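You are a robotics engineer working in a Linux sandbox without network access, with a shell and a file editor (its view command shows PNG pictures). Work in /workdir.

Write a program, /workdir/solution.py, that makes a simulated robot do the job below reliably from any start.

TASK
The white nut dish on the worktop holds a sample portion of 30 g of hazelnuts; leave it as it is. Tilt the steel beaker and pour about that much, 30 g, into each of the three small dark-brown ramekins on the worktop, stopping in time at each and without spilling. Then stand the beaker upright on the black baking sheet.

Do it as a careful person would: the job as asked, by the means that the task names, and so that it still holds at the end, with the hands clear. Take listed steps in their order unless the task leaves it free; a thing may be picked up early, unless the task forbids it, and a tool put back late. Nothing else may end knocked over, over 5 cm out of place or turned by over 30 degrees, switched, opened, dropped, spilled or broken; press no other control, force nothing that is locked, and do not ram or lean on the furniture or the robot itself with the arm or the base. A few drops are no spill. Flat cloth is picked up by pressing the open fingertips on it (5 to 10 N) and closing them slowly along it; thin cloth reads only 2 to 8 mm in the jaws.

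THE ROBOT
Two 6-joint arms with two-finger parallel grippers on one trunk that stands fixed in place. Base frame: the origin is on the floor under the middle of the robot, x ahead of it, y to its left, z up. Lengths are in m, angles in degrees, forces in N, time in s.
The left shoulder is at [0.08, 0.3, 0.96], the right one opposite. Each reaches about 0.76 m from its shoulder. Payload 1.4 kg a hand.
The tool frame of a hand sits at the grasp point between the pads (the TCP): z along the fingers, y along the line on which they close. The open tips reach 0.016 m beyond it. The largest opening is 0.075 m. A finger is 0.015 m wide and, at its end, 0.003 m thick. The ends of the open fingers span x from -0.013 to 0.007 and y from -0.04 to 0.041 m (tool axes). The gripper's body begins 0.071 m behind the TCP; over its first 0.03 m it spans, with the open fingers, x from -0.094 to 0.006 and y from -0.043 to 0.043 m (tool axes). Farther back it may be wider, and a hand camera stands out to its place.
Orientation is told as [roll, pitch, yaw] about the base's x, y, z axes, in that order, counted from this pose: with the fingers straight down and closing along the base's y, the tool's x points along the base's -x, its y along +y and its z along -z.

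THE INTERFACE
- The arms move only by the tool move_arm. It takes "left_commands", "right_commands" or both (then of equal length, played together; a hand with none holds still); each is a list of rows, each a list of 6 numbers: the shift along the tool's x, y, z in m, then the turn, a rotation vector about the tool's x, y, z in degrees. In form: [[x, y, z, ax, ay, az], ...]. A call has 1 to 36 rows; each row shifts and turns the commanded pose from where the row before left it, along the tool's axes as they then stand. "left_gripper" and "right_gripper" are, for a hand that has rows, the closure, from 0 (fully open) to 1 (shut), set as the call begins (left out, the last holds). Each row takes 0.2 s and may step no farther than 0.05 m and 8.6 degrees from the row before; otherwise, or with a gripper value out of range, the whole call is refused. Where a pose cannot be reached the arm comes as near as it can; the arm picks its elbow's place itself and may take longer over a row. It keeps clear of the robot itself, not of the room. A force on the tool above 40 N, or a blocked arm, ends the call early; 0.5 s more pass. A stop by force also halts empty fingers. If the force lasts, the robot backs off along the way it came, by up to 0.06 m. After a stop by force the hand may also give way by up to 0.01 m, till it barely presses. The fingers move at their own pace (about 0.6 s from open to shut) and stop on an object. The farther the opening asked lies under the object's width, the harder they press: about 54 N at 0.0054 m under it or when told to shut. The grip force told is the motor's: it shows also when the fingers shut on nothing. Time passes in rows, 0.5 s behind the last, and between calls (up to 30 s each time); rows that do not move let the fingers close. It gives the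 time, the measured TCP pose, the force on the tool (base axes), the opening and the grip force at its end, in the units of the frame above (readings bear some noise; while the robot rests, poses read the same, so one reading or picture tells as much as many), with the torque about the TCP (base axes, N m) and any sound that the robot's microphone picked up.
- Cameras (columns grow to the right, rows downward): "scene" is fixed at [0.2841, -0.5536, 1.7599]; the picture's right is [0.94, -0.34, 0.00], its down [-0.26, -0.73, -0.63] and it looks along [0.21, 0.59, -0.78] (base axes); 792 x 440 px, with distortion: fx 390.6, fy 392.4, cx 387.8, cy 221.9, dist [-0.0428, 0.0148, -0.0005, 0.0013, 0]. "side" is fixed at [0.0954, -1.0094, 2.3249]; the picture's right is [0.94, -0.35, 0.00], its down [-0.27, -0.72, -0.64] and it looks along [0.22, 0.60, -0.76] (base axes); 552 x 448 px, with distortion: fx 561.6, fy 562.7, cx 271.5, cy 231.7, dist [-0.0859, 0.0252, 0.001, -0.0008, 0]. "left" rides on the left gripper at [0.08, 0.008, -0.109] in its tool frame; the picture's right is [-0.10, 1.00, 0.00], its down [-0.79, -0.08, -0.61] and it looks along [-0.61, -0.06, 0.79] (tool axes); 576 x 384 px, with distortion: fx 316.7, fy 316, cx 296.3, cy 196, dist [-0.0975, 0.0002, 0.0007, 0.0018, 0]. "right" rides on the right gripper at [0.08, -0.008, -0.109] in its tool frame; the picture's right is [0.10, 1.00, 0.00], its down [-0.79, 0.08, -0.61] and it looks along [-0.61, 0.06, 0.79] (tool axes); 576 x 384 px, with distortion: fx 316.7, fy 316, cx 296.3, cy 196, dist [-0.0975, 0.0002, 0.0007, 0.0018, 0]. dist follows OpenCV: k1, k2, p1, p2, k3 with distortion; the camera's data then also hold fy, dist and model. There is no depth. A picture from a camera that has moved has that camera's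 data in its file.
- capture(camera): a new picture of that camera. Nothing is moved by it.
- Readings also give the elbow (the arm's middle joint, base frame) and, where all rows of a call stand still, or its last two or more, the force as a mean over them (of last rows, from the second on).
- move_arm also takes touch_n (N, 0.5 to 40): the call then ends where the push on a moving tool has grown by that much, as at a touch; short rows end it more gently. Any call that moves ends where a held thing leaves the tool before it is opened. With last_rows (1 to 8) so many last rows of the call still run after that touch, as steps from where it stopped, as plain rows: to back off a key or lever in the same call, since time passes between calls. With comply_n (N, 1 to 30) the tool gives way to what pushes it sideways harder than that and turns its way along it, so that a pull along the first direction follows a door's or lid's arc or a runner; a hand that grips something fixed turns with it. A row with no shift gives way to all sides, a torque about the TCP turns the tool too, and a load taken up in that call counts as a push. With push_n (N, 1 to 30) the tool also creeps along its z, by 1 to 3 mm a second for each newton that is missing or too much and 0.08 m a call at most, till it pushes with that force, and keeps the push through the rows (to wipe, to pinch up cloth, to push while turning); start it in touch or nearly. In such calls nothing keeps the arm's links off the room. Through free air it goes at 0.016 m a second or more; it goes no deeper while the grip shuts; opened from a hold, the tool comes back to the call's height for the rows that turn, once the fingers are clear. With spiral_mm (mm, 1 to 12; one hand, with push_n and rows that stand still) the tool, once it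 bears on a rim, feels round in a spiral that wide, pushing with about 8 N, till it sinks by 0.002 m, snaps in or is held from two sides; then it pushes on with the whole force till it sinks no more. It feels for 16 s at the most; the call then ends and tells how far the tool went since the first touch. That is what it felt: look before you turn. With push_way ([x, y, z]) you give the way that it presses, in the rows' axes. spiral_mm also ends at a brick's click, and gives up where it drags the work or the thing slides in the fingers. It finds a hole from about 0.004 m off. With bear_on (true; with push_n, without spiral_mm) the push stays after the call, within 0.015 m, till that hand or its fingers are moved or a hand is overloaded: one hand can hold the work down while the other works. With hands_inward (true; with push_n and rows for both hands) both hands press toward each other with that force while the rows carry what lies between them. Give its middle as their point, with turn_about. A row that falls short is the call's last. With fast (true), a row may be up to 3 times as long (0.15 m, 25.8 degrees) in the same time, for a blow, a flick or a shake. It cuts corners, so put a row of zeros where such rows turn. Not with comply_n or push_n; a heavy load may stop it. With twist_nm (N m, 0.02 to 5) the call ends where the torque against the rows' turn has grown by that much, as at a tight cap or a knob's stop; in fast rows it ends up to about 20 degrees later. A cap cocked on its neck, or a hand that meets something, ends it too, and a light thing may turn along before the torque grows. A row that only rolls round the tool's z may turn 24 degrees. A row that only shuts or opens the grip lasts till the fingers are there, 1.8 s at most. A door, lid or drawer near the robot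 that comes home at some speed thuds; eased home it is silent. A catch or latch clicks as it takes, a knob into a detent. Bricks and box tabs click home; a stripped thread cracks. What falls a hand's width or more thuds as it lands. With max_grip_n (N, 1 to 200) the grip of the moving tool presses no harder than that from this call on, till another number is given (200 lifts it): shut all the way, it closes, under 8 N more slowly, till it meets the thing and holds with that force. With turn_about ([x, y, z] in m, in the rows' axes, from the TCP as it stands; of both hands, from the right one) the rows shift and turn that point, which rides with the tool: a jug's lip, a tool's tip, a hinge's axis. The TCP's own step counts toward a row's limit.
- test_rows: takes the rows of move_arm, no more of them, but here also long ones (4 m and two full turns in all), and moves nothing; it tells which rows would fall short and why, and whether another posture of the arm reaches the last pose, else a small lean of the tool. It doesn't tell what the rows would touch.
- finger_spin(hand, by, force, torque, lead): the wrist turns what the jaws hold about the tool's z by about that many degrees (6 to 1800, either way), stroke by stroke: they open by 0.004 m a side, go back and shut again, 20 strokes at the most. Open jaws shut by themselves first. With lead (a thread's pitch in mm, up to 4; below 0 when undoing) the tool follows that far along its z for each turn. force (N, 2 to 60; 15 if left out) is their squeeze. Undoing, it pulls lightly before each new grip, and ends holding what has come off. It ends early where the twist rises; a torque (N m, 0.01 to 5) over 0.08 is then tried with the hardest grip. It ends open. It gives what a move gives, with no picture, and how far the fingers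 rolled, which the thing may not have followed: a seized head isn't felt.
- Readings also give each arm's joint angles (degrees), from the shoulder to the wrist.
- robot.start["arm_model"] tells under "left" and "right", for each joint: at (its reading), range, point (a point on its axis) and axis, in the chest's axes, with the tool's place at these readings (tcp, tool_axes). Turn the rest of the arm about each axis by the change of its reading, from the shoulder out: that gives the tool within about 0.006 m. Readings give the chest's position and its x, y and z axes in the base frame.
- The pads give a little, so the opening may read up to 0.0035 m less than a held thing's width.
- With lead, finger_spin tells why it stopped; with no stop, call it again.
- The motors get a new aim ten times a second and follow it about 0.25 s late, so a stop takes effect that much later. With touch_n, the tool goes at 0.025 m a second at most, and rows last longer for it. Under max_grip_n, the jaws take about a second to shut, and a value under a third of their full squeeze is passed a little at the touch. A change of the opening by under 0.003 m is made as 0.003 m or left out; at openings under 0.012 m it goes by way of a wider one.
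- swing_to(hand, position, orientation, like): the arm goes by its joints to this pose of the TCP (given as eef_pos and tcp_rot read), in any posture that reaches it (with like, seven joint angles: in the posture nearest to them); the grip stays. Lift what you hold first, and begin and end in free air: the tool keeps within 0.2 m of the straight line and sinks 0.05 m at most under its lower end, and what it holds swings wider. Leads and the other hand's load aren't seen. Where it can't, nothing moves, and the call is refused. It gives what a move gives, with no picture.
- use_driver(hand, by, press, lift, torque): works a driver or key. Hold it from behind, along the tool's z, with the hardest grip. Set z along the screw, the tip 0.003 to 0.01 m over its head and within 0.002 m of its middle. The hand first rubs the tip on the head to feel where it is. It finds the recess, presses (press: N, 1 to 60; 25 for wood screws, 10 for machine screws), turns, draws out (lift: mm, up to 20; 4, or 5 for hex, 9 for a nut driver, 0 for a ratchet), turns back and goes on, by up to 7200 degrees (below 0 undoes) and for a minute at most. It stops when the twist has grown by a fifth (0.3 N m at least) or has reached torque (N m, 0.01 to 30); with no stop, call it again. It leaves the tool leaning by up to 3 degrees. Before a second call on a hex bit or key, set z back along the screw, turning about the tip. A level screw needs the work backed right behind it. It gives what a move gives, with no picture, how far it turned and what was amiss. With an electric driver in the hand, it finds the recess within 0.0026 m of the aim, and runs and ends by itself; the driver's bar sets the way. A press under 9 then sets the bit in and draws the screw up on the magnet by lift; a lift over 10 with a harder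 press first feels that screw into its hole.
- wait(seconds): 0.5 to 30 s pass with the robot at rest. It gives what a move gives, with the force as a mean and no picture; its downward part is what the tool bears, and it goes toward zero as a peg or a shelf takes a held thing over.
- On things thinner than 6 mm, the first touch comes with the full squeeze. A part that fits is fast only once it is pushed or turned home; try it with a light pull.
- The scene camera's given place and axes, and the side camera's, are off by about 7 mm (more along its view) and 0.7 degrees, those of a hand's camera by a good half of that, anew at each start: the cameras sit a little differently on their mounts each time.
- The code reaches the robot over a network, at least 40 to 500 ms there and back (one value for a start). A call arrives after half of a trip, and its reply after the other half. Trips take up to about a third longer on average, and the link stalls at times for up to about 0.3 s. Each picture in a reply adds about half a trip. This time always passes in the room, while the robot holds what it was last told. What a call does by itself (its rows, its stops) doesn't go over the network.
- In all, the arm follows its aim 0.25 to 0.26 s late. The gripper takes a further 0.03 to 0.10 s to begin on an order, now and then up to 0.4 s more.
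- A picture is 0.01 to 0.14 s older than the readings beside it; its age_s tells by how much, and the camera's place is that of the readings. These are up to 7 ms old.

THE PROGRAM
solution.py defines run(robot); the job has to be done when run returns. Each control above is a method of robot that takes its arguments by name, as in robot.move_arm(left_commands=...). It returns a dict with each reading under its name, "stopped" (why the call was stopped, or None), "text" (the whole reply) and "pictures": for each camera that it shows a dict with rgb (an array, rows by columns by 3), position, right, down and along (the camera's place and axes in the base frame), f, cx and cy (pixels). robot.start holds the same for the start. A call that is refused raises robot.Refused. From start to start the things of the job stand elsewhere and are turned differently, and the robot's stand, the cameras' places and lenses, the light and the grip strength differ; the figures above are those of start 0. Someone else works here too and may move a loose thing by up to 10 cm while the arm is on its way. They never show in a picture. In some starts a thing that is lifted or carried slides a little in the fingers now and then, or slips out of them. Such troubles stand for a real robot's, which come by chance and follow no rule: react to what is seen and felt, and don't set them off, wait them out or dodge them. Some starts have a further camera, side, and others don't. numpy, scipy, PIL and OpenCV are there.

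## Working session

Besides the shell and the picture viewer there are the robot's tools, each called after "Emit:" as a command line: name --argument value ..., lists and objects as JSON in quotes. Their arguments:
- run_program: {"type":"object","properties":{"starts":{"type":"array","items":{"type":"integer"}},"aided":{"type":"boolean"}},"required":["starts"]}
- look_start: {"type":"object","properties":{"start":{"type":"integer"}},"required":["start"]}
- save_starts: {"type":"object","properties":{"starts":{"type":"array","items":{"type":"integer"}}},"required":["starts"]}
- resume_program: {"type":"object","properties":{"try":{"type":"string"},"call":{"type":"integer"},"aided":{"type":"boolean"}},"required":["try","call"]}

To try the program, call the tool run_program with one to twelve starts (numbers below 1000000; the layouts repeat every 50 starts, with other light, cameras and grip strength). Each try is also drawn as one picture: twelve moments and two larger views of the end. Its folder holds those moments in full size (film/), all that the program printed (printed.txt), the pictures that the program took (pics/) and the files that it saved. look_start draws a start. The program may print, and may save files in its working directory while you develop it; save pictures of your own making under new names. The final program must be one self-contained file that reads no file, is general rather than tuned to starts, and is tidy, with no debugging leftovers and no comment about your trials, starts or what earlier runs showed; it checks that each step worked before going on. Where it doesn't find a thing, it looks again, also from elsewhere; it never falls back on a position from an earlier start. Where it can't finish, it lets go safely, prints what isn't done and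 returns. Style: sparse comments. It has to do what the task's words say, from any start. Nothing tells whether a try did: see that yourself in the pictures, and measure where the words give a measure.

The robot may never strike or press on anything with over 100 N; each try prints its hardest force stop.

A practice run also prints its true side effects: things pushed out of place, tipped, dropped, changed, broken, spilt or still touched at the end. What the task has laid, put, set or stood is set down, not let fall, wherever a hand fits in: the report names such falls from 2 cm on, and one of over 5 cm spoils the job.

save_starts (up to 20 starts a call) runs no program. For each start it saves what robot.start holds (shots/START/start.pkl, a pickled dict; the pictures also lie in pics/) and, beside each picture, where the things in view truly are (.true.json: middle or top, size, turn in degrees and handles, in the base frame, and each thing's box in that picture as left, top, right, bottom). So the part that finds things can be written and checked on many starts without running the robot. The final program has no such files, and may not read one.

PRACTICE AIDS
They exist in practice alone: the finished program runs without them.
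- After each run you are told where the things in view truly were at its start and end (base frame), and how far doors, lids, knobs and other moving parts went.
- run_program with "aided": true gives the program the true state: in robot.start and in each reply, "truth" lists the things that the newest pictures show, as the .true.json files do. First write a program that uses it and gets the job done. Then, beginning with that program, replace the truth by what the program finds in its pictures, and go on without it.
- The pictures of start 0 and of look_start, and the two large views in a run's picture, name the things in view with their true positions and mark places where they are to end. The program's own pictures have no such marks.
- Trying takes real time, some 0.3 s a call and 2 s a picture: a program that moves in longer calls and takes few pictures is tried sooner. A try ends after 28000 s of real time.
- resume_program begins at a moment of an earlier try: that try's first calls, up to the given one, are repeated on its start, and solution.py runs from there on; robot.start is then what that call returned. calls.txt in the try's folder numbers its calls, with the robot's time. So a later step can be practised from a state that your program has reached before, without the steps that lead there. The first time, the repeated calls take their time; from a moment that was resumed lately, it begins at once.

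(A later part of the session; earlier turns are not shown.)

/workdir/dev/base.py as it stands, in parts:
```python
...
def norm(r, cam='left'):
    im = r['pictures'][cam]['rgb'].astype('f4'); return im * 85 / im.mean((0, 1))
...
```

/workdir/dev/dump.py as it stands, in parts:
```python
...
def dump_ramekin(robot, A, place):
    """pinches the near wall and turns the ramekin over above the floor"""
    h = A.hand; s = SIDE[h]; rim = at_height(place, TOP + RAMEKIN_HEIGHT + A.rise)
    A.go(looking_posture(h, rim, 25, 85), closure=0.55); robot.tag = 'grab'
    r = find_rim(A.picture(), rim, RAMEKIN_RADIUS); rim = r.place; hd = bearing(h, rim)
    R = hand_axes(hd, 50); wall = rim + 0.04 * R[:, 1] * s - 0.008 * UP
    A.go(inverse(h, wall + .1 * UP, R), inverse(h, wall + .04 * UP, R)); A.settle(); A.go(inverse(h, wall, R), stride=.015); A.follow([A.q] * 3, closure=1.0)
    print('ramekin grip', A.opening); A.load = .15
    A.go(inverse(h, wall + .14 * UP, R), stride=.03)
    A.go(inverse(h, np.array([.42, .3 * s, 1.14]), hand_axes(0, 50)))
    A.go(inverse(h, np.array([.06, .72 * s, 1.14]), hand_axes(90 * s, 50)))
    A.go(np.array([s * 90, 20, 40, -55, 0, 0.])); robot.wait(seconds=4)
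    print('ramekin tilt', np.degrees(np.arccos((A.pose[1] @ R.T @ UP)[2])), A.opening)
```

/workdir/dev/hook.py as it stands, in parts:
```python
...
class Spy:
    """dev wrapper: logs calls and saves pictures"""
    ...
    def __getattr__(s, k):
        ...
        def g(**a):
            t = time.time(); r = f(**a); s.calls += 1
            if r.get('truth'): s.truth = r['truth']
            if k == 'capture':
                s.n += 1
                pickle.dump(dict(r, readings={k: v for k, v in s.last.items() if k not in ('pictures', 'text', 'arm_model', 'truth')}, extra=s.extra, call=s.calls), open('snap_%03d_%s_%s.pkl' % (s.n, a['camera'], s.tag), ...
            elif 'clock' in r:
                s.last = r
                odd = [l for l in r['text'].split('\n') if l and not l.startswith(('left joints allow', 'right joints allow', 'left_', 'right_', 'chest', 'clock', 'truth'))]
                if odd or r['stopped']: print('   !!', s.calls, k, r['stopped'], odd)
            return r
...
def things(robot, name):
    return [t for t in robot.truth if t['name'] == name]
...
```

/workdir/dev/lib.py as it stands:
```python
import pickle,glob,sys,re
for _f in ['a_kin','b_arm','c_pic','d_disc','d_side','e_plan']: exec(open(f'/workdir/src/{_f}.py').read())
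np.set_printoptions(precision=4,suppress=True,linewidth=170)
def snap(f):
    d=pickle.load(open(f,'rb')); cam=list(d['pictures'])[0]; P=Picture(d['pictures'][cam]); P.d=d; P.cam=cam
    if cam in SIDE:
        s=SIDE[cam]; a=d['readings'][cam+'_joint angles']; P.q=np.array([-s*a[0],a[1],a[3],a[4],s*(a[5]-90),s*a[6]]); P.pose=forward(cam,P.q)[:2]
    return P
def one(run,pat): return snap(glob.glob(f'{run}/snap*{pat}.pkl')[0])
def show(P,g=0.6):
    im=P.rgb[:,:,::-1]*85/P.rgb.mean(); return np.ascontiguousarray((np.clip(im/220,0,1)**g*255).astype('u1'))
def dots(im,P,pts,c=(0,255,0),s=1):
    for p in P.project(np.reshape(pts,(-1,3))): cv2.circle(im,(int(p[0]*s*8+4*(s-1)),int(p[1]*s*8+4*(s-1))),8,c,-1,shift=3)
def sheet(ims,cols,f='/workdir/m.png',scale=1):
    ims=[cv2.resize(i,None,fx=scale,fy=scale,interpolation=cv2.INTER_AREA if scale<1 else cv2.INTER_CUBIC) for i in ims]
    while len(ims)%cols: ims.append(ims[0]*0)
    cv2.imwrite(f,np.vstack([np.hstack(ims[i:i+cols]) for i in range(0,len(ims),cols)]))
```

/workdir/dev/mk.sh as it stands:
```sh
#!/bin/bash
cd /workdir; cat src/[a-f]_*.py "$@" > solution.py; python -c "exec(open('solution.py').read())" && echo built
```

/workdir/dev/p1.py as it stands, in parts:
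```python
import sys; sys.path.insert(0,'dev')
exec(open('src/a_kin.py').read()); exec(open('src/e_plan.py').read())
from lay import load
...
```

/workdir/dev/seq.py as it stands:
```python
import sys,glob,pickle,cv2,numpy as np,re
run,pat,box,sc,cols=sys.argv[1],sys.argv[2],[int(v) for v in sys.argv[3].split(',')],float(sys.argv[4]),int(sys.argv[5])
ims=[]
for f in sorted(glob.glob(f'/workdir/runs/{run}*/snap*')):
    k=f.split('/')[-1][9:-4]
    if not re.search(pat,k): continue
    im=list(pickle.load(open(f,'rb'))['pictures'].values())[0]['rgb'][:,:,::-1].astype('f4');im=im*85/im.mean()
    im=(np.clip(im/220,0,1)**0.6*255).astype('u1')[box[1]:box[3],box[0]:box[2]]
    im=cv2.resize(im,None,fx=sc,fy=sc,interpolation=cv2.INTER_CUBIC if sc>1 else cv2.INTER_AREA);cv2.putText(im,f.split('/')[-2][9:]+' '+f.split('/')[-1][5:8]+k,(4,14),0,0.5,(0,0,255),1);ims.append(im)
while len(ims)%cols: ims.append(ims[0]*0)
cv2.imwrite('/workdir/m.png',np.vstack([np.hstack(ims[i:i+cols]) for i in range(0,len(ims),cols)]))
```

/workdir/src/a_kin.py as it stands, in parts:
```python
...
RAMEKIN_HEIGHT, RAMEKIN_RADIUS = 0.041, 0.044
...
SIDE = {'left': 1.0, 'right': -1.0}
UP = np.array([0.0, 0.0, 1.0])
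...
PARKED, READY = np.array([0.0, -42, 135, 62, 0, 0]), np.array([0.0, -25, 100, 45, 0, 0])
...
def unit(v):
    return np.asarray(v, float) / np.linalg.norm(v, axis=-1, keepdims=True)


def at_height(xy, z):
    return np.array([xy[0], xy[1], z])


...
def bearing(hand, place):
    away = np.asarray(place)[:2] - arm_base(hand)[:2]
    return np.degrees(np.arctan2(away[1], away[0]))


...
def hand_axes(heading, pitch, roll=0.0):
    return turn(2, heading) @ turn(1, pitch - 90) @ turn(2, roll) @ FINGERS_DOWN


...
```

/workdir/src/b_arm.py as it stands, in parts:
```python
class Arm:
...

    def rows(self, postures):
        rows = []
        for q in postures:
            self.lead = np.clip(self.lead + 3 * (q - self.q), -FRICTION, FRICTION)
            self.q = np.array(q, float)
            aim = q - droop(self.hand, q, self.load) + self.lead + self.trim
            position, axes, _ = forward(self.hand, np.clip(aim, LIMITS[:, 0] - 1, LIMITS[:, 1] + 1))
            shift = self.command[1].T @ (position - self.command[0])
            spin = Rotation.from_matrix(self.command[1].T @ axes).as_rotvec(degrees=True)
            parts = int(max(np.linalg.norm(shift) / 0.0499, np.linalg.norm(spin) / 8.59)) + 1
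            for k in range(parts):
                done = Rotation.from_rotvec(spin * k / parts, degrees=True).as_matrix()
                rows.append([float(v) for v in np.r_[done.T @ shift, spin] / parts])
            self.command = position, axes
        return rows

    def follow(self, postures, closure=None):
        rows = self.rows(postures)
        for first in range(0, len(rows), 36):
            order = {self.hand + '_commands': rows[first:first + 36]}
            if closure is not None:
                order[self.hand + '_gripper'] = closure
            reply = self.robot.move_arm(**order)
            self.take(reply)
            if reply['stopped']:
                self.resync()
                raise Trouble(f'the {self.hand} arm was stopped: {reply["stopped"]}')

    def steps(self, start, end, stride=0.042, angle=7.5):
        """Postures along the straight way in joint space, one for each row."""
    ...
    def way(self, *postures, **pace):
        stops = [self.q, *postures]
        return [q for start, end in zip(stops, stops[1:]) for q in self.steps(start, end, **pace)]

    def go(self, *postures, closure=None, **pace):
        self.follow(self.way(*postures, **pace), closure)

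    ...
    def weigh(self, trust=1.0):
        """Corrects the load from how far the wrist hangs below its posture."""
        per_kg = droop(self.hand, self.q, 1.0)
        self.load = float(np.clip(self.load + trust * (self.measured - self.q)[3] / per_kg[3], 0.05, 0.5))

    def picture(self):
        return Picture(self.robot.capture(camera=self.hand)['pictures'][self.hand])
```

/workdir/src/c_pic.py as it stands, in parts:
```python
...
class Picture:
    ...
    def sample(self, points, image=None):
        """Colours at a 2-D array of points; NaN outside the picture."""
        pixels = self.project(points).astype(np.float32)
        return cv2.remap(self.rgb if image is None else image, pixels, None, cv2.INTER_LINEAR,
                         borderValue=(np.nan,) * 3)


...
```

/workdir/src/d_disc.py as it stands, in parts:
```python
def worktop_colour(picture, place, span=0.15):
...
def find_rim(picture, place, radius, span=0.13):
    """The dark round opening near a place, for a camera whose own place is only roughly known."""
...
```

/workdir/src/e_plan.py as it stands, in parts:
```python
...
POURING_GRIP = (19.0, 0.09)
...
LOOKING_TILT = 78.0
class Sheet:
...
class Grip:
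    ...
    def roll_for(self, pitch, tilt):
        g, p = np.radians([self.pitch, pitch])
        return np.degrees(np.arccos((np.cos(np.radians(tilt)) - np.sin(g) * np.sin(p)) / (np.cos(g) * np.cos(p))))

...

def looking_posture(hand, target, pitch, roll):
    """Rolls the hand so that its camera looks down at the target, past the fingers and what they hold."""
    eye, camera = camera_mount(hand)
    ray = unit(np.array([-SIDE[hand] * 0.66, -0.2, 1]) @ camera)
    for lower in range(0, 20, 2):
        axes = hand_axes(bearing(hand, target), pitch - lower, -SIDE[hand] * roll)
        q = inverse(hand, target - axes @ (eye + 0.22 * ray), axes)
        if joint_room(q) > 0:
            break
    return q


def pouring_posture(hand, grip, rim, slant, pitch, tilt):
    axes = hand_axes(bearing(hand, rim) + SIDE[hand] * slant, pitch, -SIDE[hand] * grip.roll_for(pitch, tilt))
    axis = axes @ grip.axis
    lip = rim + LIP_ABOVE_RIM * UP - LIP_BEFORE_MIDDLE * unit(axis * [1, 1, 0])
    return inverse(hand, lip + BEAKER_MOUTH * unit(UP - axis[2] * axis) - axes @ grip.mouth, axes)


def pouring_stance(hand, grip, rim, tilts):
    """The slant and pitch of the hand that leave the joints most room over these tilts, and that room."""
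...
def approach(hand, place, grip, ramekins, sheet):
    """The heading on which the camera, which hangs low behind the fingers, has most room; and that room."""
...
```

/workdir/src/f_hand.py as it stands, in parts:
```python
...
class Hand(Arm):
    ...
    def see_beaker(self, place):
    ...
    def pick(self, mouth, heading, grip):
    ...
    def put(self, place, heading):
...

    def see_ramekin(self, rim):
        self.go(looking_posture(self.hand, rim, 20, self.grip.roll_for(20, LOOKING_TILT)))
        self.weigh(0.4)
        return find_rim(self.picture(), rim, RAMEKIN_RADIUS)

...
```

View /workdir/m.png

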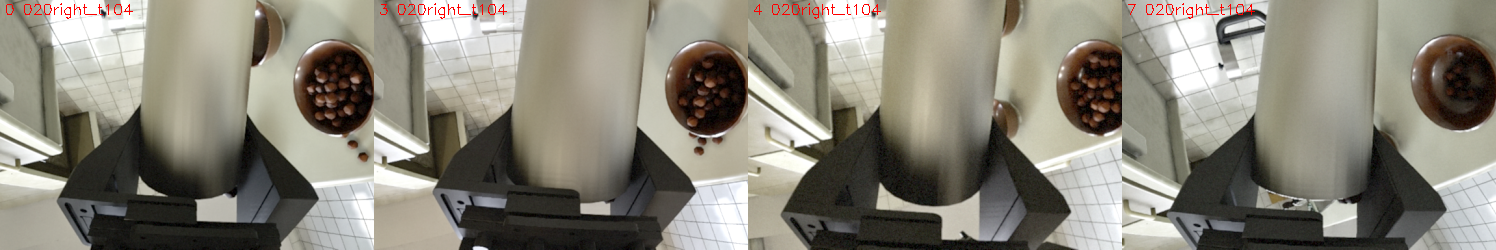

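```bash
cd /workdir && cat > dev/t4.py <<'E'
exec(open('/workdir/dev/lib.py').read())
for run in sorted(glob.glob('runs/014*')):
    place=None; print(run)
    for f in sorted(glob.glob(run+'/snap*')):
        if not re.search('find|empty|t86|t95|t100|t104',f): continue
        P=snap(f)
        if place is None: place=P.eye+.22*unit(np.array([.66,-.2,1])@P.axes)
        r=find_rim(P,place,RAMEKIN_RADIUS); place=r.place; v=P.axes@(place-P.eye)
        print('  ',f.split('_')[-1],place,'ray',v[:2]/v[2],'d %.3f'%np.linalg.norm(v),P.q.round(1),'open',P.d['readings']['right_opening'])
E
python dev/t4.py; python dev/seq.py 014_start[03] '_t(89|9[2-9]|10)' 380,20,576,330 0.6 13
```

```text
runs/014_start0
   find.pkl [0.532  0.0435 0.9635] ray [ 0.6193 -0.255 ] d 0.221 [42.1 15.7 95.   0.1 -4.6 80.7] open 0.0686
   empty.pkl [0.5338 0.0414 0.9627] ray [ 0.6166 -0.2187] d 0.217 [41.4 17.2 94.3 -0.5 -4.5 81.2] open 0.0686
   empty.pkl [0.5338 0.0415 0.9628] ray [ 0.6171 -0.2182] d 0.217 [41.4 17.2 94.3 -0.5 -4.5 81.2] open 0.0686
   t86.pkl [0.5324 0.0428 0.9635] ray [ 0.632  -0.2013] d 0.218 [41.4 17.5 93.4 -0.2 -4.5 81.1] open 0.0686
   t95.pkl [0.5337 0.0413 0.9634] ray [ 0.6306 -0.202 ] d 0.218 [41.3 17.4 93.7 -0.5 -4.8 81.2] open 0.0686
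   t100.pkl [0.5344 0.0413 0.9627] ray [ 0.672  -0.2093] d 0.223 [41.1 17.1 93.4 -0.7 -4.4 81.3] open 0.0686
   t104.pkl [0.534  0.0411 0.9633] ray [ 0.6868 -0.2007] d 0.221 [41.3 17.4 93.2 -1.2 -4.9 81.4] open 0.0686
runs/014_start3
   find.pkl [ 0.4758 -0.0216  0.9626] ray [ 0.6219 -0.2371] d 0.226 [ 40.5  -2.3 114.3  -0.8  -5.5  80. ] open 0.0676
   empty.pkl [ 0.4776 -0.0237  0.962 ] ray [ 0.6316 -0.2179] d 0.219 [ 40.1  -0.8 114.4  -2.6  -5.4  80.2] open 0.0676
   empty.pkl [ 0.4777 -0.0237  0.962 ] ray [ 0.6317 -0.2175] d 0.219 [ 40.1  -0.8 114.4  -2.6  -5.4  80.2] open 0.0676
   t86.pkl [ 0.4774 -0.0238  0.9631] ray [ 0.661  -0.2045] d 0.221 [ 39.9  -1.  114.3  -3.4  -5.4  80.4] open 0.0676
   t95.pkl [ 0.4772 -0.0241  0.9634] ray [ 0.6492 -0.2035] d 0.221 [ 39.7  -1.  114.2  -2.9  -5.1  80.4] open 0.0676
   t100.pkl [ 0.4776 -0.0238  0.9633] ray [ 0.6699 -0.2065] d 0.222 [ 39.8  -1.2 114.4  -3.5  -5.   80.4] open 0.0661
   t104.pkl [ 0.4777 -0.0235  0.9629] ray [ 0.6722 -0.1957] d 0.223 [ 39.8  -1.  114.1  -3.5  -5.5  80.6] open 0.0632
runs/014_start4
   find.pkl [ 0.4352 -0.057   0.9556] ray [ 0.7378 -0.2993] d 0.213 [ 43.1 -11.8 126.2  -5.4  -7.3  80.4] open 0.0638
   empty.pkl [ 0.4356 -0.0588  0.9545] ray [ 0.6897 -0.2157] d 0.224 [ 41.  -12.3 125.3  -3.1  -7.8  80.5] open 0.064
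   empty.pkl [ 0.4355 -0.059   0.9549] ray [ 0.69   -0.2157] d 0.223 [ 41.  -12.3 125.3  -3.1  -7.8  80.5] open 0.064
   t86.pkl [ 0.4349 -0.0592  0.9542] ray [ 0.7301 -0.2068] d 0.226 [ 40.5 -12.5 125.1  -3.7  -6.9  80.6] open 0.0638
   t95.pkl [ 0.4348 -0.0591  0.9547] ray [ 0.728  -0.2072] d 0.225 [ 40.8 -12.5 125.7  -4.5  -7.5  80.6] open 0.0638
   t100.pkl [ 0.4345 -0.0593  0.9533] ray [ 0.7473 -0.1981] d 0.228 [ 40.4 -12.7 125.5  -4.5  -6.9  80.9] open 0.0638
   t104.pkl [ 0.4355 -0.0593  0.9545] ray [ 0.7687 -0.2047] d 0.229 [ 40.7 -12.9 125.2  -4.6  -7.4  80.8] open 0.0638
runs/014_start7
   find.pkl [ 0.468  -0.111   0.9904] ray [ 0.6242 -0.2493] d 0.220 [ 33.5 -13.5 119.3   4.9  -7.6  79.9] open 0.0679
   empty.pkl [ 0.4697 -0.1129  0.9889] ray [ 0.655  -0.2274] d 0.216 [ 32.8 -11.7 118.3   4.3  -7.   80.2] open 0.0679
   empty.pkl [ 0.4697 -0.1128  0.989 ] ray [ 0.6544 -0.2271] d 0.216 [ 32.8 -11.7 118.3   4.3  -7.   80.2] open 0.0679
   t86.pkl [ 0.4698 -0.1128  0.9899] ray [ 0.6548 -0.2304] d 0.218 [ 32.7 -12.3 118.4   4.4  -6.8  80.3] open 0.0679
   t95.pkl [ 0.4698 -0.1134  0.9897] ray [ 0.6658 -0.229 ] d 0.219 [ 32.7 -12.2 118.1   4.4  -6.9  80.2] open 0.0671
   t100.pkl [ 0.4696 -0.1135  0.9895] ray [ 0.678  -0.2375] d 0.219 [ 32.9 -12.3 118.    4.3  -7.1  80. ] open 0.0644
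   t104.pkl [ 0.4698 -0.1132  0.9897] ray [ 0.6703 -0.2266] d 0.219 [ 32.7 -12.3 118.3   4.   -7.   80.4] open 0.0644
```

View /workdir/m.png

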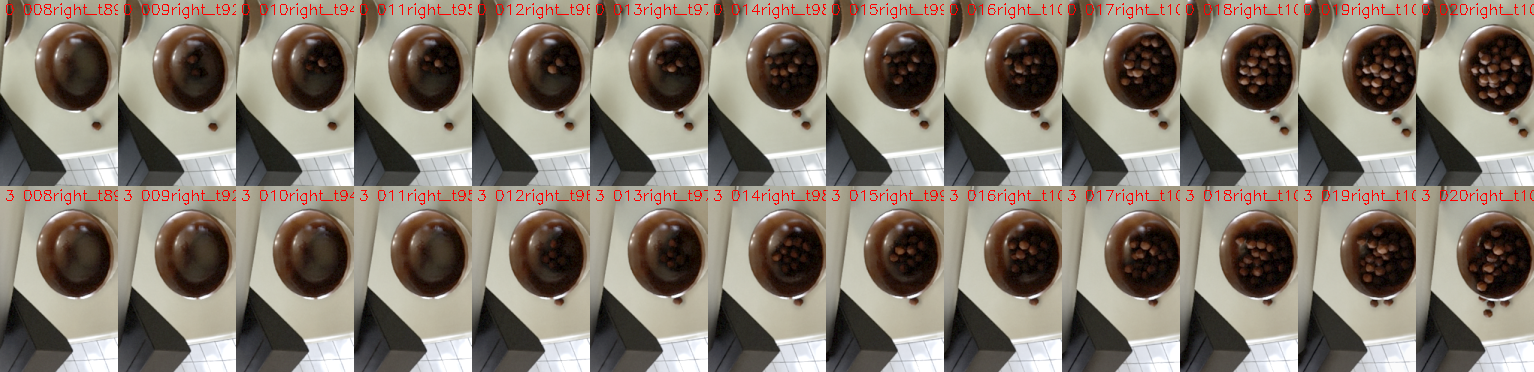

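```bash
cd /workdir && cat > src/d_heap.py <<'E'


def bowl_view(rim):
    """The ramekin as seen straight on, 0.5 mm to a cell at its rim, in units of the worktop's colour."""
    ray = unit(rim.place - rim.picture.eye)
    right = unit(np.cross(ray, UP))
    u, v = np.meshgrid(np.linspace(-1, 1, 177), np.linspace(-1, 1, 177))
    angles = np.arctan2(-v, u) + np.arctan2(right[1], right[0])
    radii = np.hypot(u, v) * (rim.shape[0] + rim.shape[3] * np.cos(2 * angles) + rim.shape[4] * np.sin(2 * angles))
    points = rim.middle + radii[..., None] * np.stack([np.cos(angles), np.sin(angles), 0 * u], -1)
    return rim.picture.sample(points) / worktop_colour(rim.picture, rim.place)
E
sed -i "s/'d_side',/'d_side','d_heap',/" dev/lib.py
cat > dev/t5.py <<'E'
exec(open('/workdir/dev/lib.py').read())
u,v=np.meshgrid(np.linspace(-1,1,177),np.linspace(-1,1,177)); inside=np.hypot(u,v)<.9
K=cv2.getStructuringElement(cv2.MORPH_ELLIPSE,(27,33))
def feats(I,E):
    ok=inside&np.isfinite(I[...,0])&np.isfinite(E[...,0])
    i,e=[cv2.GaussianBlur(np.nan_to_num(a,nan=.1).mean(-1).astype('f4'),(0,0),2) for a in (I,E)]
    oi,oe=[cv2.morphologyEx(a,cv2.MORPH_OPEN,K) for a in (i,e)]
    cover=np.clip((1-(oi+.01)/(oe+.01)-.15)/.35,0,1)*ok
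    top=np.maximum(i-oi-.015,0)*cover
    return cover.sum()/inside.sum(), np.sqrt(top).sum()/inside.sum()*10, cover, top
ims=[]
for run in sorted(glob.glob('runs/014*')):
    place=None; E=None; out=[]
    for f in sorted(glob.glob(run+'/snap*')):
        if not re.search('empty|_t\d',f): continue
        P=snap(f)
        if place is None: place=P.eye+.22*unit(np.array([.66,-.2,1])@P.axes)
        r=find_rim(P,place,RAMEKIN_RADIUS); place=r.place; I=bowl_view(r)
        if E is None: E=I; continue
        a,b,c,t=feats(I,E); out.append((f.split('_')[-1][:-4],a,b))
        if re.search('t(86|96|98|100|102|104)',f): ims.append(np.vstack([(np.clip(np.nan_to_num(I)/.8,0,1)**.55*255).astype('u1')[...,::-1],np.dstack([c*120,np.clip(t*1500,0,255),c*0]).astype('u1')]))
    print(run,' '.join('%s:%.2f/%.2f'%o for o in out))
sheet(ims,12,scale=.7)
E
python dev/t5.py
```

```text
runs/014_start0 empty:0.00/0.00 t86:0.00/0.01 t89:0.00/0.00 t92:0.16/0.10 t94:0.19/0.07 t95:0.20/0.09 t96:0.19/0.10 t97:0.23/0.21 t98:0.41/0.32 t99:0.43/0.29 t100:0.53/0.38 t101:0.59/0.55 t102:0.69/0.75 t103:0.72/0.89 t104:0.75/0.95
runs/014_start3 empty:0.00/0.00 t86:0.01/0.02 t89:0.02/0.03 t92:0.01/0.01 t94:0.04/0.05 t95:0.01/0.02 t96:0.29/0.19 t97:0.26/0.17 t98:0.40/0.36 t99:0.40/0.42 t100:0.47/0.42 t101:0.49/0.46 t102:0.65/0.52 t103:0.62/0.57 t104:0.71/0.62
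runs/014_start4 empty:0.00/0.00 t86:0.01/0.00 t89:0.01/0.00 t92:0.01/0.00 t94:0.01/0.00 t95:0.15/0.05 t96:0.31/0.28 t97:0.32/0.34 t98:0.41/0.47 t99:0.33/0.40 t100:0.50/0.54 t101:0.52/0.66 t102:0.61/0.74 t103:0.62/0.82 t104:0.63/0.96
runs/014_start7 empty:0.00/0.00 t86:0.00/0.00 t89:0.00/0.00 t92:0.00/0.00 t94:0.00/0.00 t95:0.00/0.00 t96:0.00/0.00 t97:0.21/0.11 t98:0.11/0.09 t99:0.19/0.13 t100:0.17/0.12 t101:0.18/0.11 t102:0.16/0.12 t103:0.27/0.24 t104:0.28/0.23/workdir/dev/t5.py:15: SyntaxWarning: invalid escape sequence '\d'
  if not re.search('empty|_t\d',f): continue
```

View /workdir/m.png

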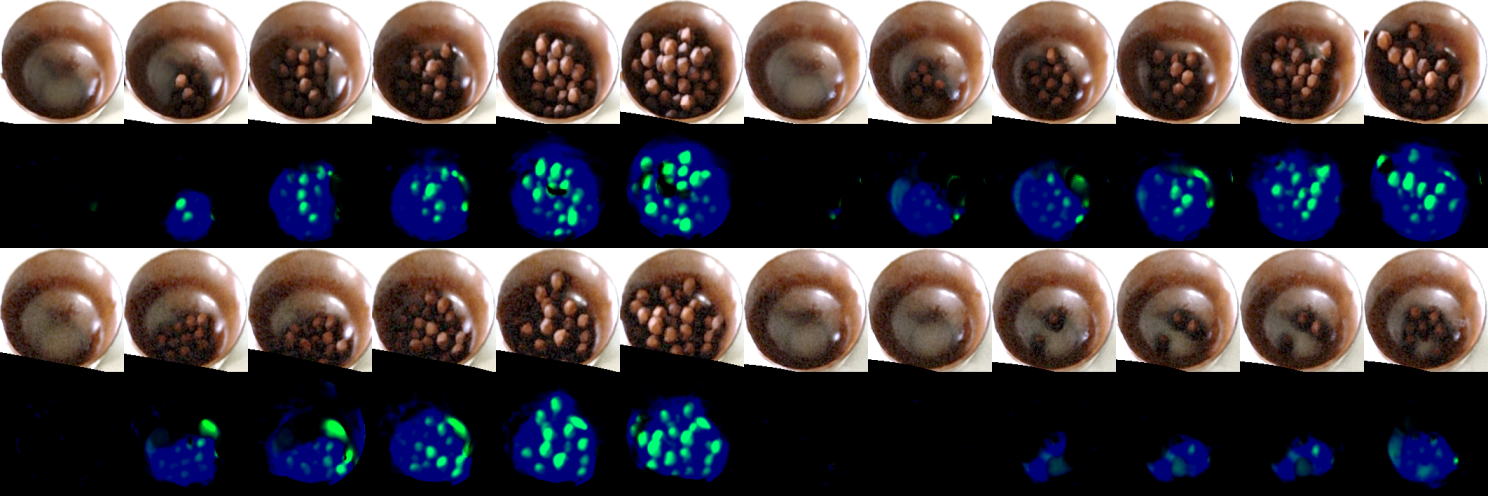

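```bash
cd /workdir && python - <<'E'
import re
s=open('src/b_arm.py').read()
s=s.replace("def rows(self, postures):","def rows(self, postures, fast):")
s=s.replace("parts = int(max(np.linalg.norm(shift) / 0.0499, np.linalg.norm(spin) / 8.59)) + 1","parts = int(max(np.linalg.norm(shift) / 0.0499, np.linalg.norm(spin) / 8.59) / (3 if fast else 1)) + 1")
s=s.replace("""def follow(self, postures, closure=None):
        rows = self.rows(postures)""","""def follow(self, postures, closure=None, fast=False):
        rows = self.rows(postures, fast)""")
s=s.replace("order = {self.hand + '_commands': rows[first:first + 36]}","order = {self.hand + '_commands': rows[first:first + 36], 'fast': fast}")
open('src/b_arm.py','w').write(s)
s=open('src/e_plan.py').read()
s=s.replace("def looking_posture(hand, target, pitch, roll):","def looking_posture(hand, target, pitch, roll, slant=0):").replace("-SIDE[hand] * 0.66, -0.2, 1","-SIDE[hand] * 0.6, -0.22, 1").replace("hand_axes(bearing(hand, target), pitch - lower","hand_axes(bearing(hand, target) + SIDE[hand] * slant, pitch - lower")
open('src/e_plan.py','w').write(s)
s=open('src/f_hand.py').read()
s=s[:s.index("    def see_ramekin")]+'''    def viewpoint(self, rim, pitch=20, slant=0):
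        return looking_posture(self.hand, rim, pitch, self.grip.roll_for(pitch, LOOKING_TILT), slant)

    def see_ramekin(self, rim):
        self.weigh(0.4)
        return find_rim(self.picture(), rim, RAMEKIN_RADIUS)

    def dose(self, rim, stance, tilt):
        """Tips the beaker up to this tilt, flicks it back, lets the last nuts drop and returns to the viewpoint."""
        peak = pouring_posture(self.hand, self.grip, rim, *stance, tilt)
        stroke = [peak + [0, 0, 0, 0, 0, SIDE[self.hand] * back] for back in (24, 16, 8, 0, 24, 28, 28, 28)]
        self.follow(self.way(stroke[0]) + stroke + self.steps(stroke[-1], self.viewpoint(rim)), fast=True)
'''
open('src/f_hand.py','w').write(s)
E
cat > dev/crude.py <<'E'
def crude(I, E):
    u, v = np.meshgrid(np.linspace(-1, 1, 177), np.linspace(-1, 1, 177)); inside = np.hypot(u, v) < .9
    K = cv2.getStructuringElement(cv2.MORPH_ELLIPSE, (27, 33))
    ok = inside & np.isfinite(I[..., 0]) & np.isfinite(E[..., 0])
    i, e = [cv2.GaussianBlur(np.nan_to_num(a, nan=.1).mean(-1).astype('f4'), (0, 0), 2) for a in (I, E)]
    wall = inside & (v < -.65); i = i * np.median(e[wall] / i[wall])
    oi, oe = [cv2.morphologyEx(a, cv2.MORPH_OPEN, K) for a in (i, e)]
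    cover = np.clip((1 - (oi + .01) / (oe + .01) - .15) / .35, 0, 1) * ok
    top = np.maximum(i - oi - .015, 0) * cover
    a, b = cover.sum() / inside.sum(), np.sqrt(top).sum() / inside.sum() * 10
    return 8 * a + 58 * b ** 1.35
E
cat > dev/g2.py <<'E'
def run(robot):
    robot = Spy(robot); L, A = Hand(robot, 'left'), Hand(robot, 'right')
    L.go(PARKED); A.go(PARKED); robot.tag = 'park'; robot.capture(camera='scene')
    if 'side' in robot.start['pictures']: robot.capture(camera='side')
    b = np.array(things(robot, 'steel beaker')[0]['centre']); rams = [np.array(t['centre']) for t in things(robot, 'ramekin')]
    S = things(robot, 'small baking sheet')[0]; sheet = Sheet(S['centre'], S['yaw'])
    target = np.random.default_rng(int(robot.start['pictures']['scene']['rgb'].sum())).uniform(20, 36)
    A.go(READY); robot.tag = 'look'; mouth = A.see_beaker(b); hd, room = approach('right', mouth, POURING_GRIP, rams, sheet)
    robot.tag = 'pre'; A.pick(mouth, hd, POURING_GRIP)
    c = min(rams, key=lambda c: c[1]); rim = at_height(c, .961 + A.rise)
    robot.tag = 'find'; A.go(A.viewpoint(rim)); rim = A.see_ramekin(rim).place
    def others(tag, n):
        for name, pitch, slant in (('a', 20, -30), ('b', 20, 30), ('c', 38, 0)):
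            A.go(A.viewpoint(rim, pitch, slant)); A.weigh(.4); robot.tag = tag + name
            for k in range(n): A.picture()
    others('E', 1)
    robot.tag = 'empty'; A.go(A.viewpoint(rim)); r = A.see_ramekin(rim); rim = r.place; A.picture(); E = bowl_view(r)
    stance, room = pouring_stance('right', A.grip, rim, (80, 112)); tilt = 90; log = []
    while tilt < 116:
        A.dose(rim, stance, tilt); robot.tag = 't%d' % tilt; r = A.see_ramekin(rim); rim = r.place; est = crude(bowl_view(r), E); log.append('%d:%.0f' % (tilt, est))
        if est > target: break
        tilt += 3 if est < 2 else 2 if est < 10 else 1
    print('target %.0f' % target, *log, 'open', A.opening, 'load %.2f' % A.load)
    robot.tag = 'F'; A.picture(); A.picture(); others('F', 2)
    hd, room = approach('right', sheet.middle, POURING_GRIP, rams, Sheet([0, 0], 0))
    A.put(sheet.middle, hd)
    dump_ramekin(robot, A, rim)
E
sed -i "s/print('ramekin grip', A.opening); //; s/print('ramekin tilt'.*/print('held', A.opening)/" dev/dump.py
sed -i "s/if odd or r\['stopped'\]/if (odd and s.calls > 2) or r['stopped']/" dev/hook.py
dev/mk.sh dev/hook.py dev/dump.py dev/crude.py dev/g2.py
```

```text
built
```

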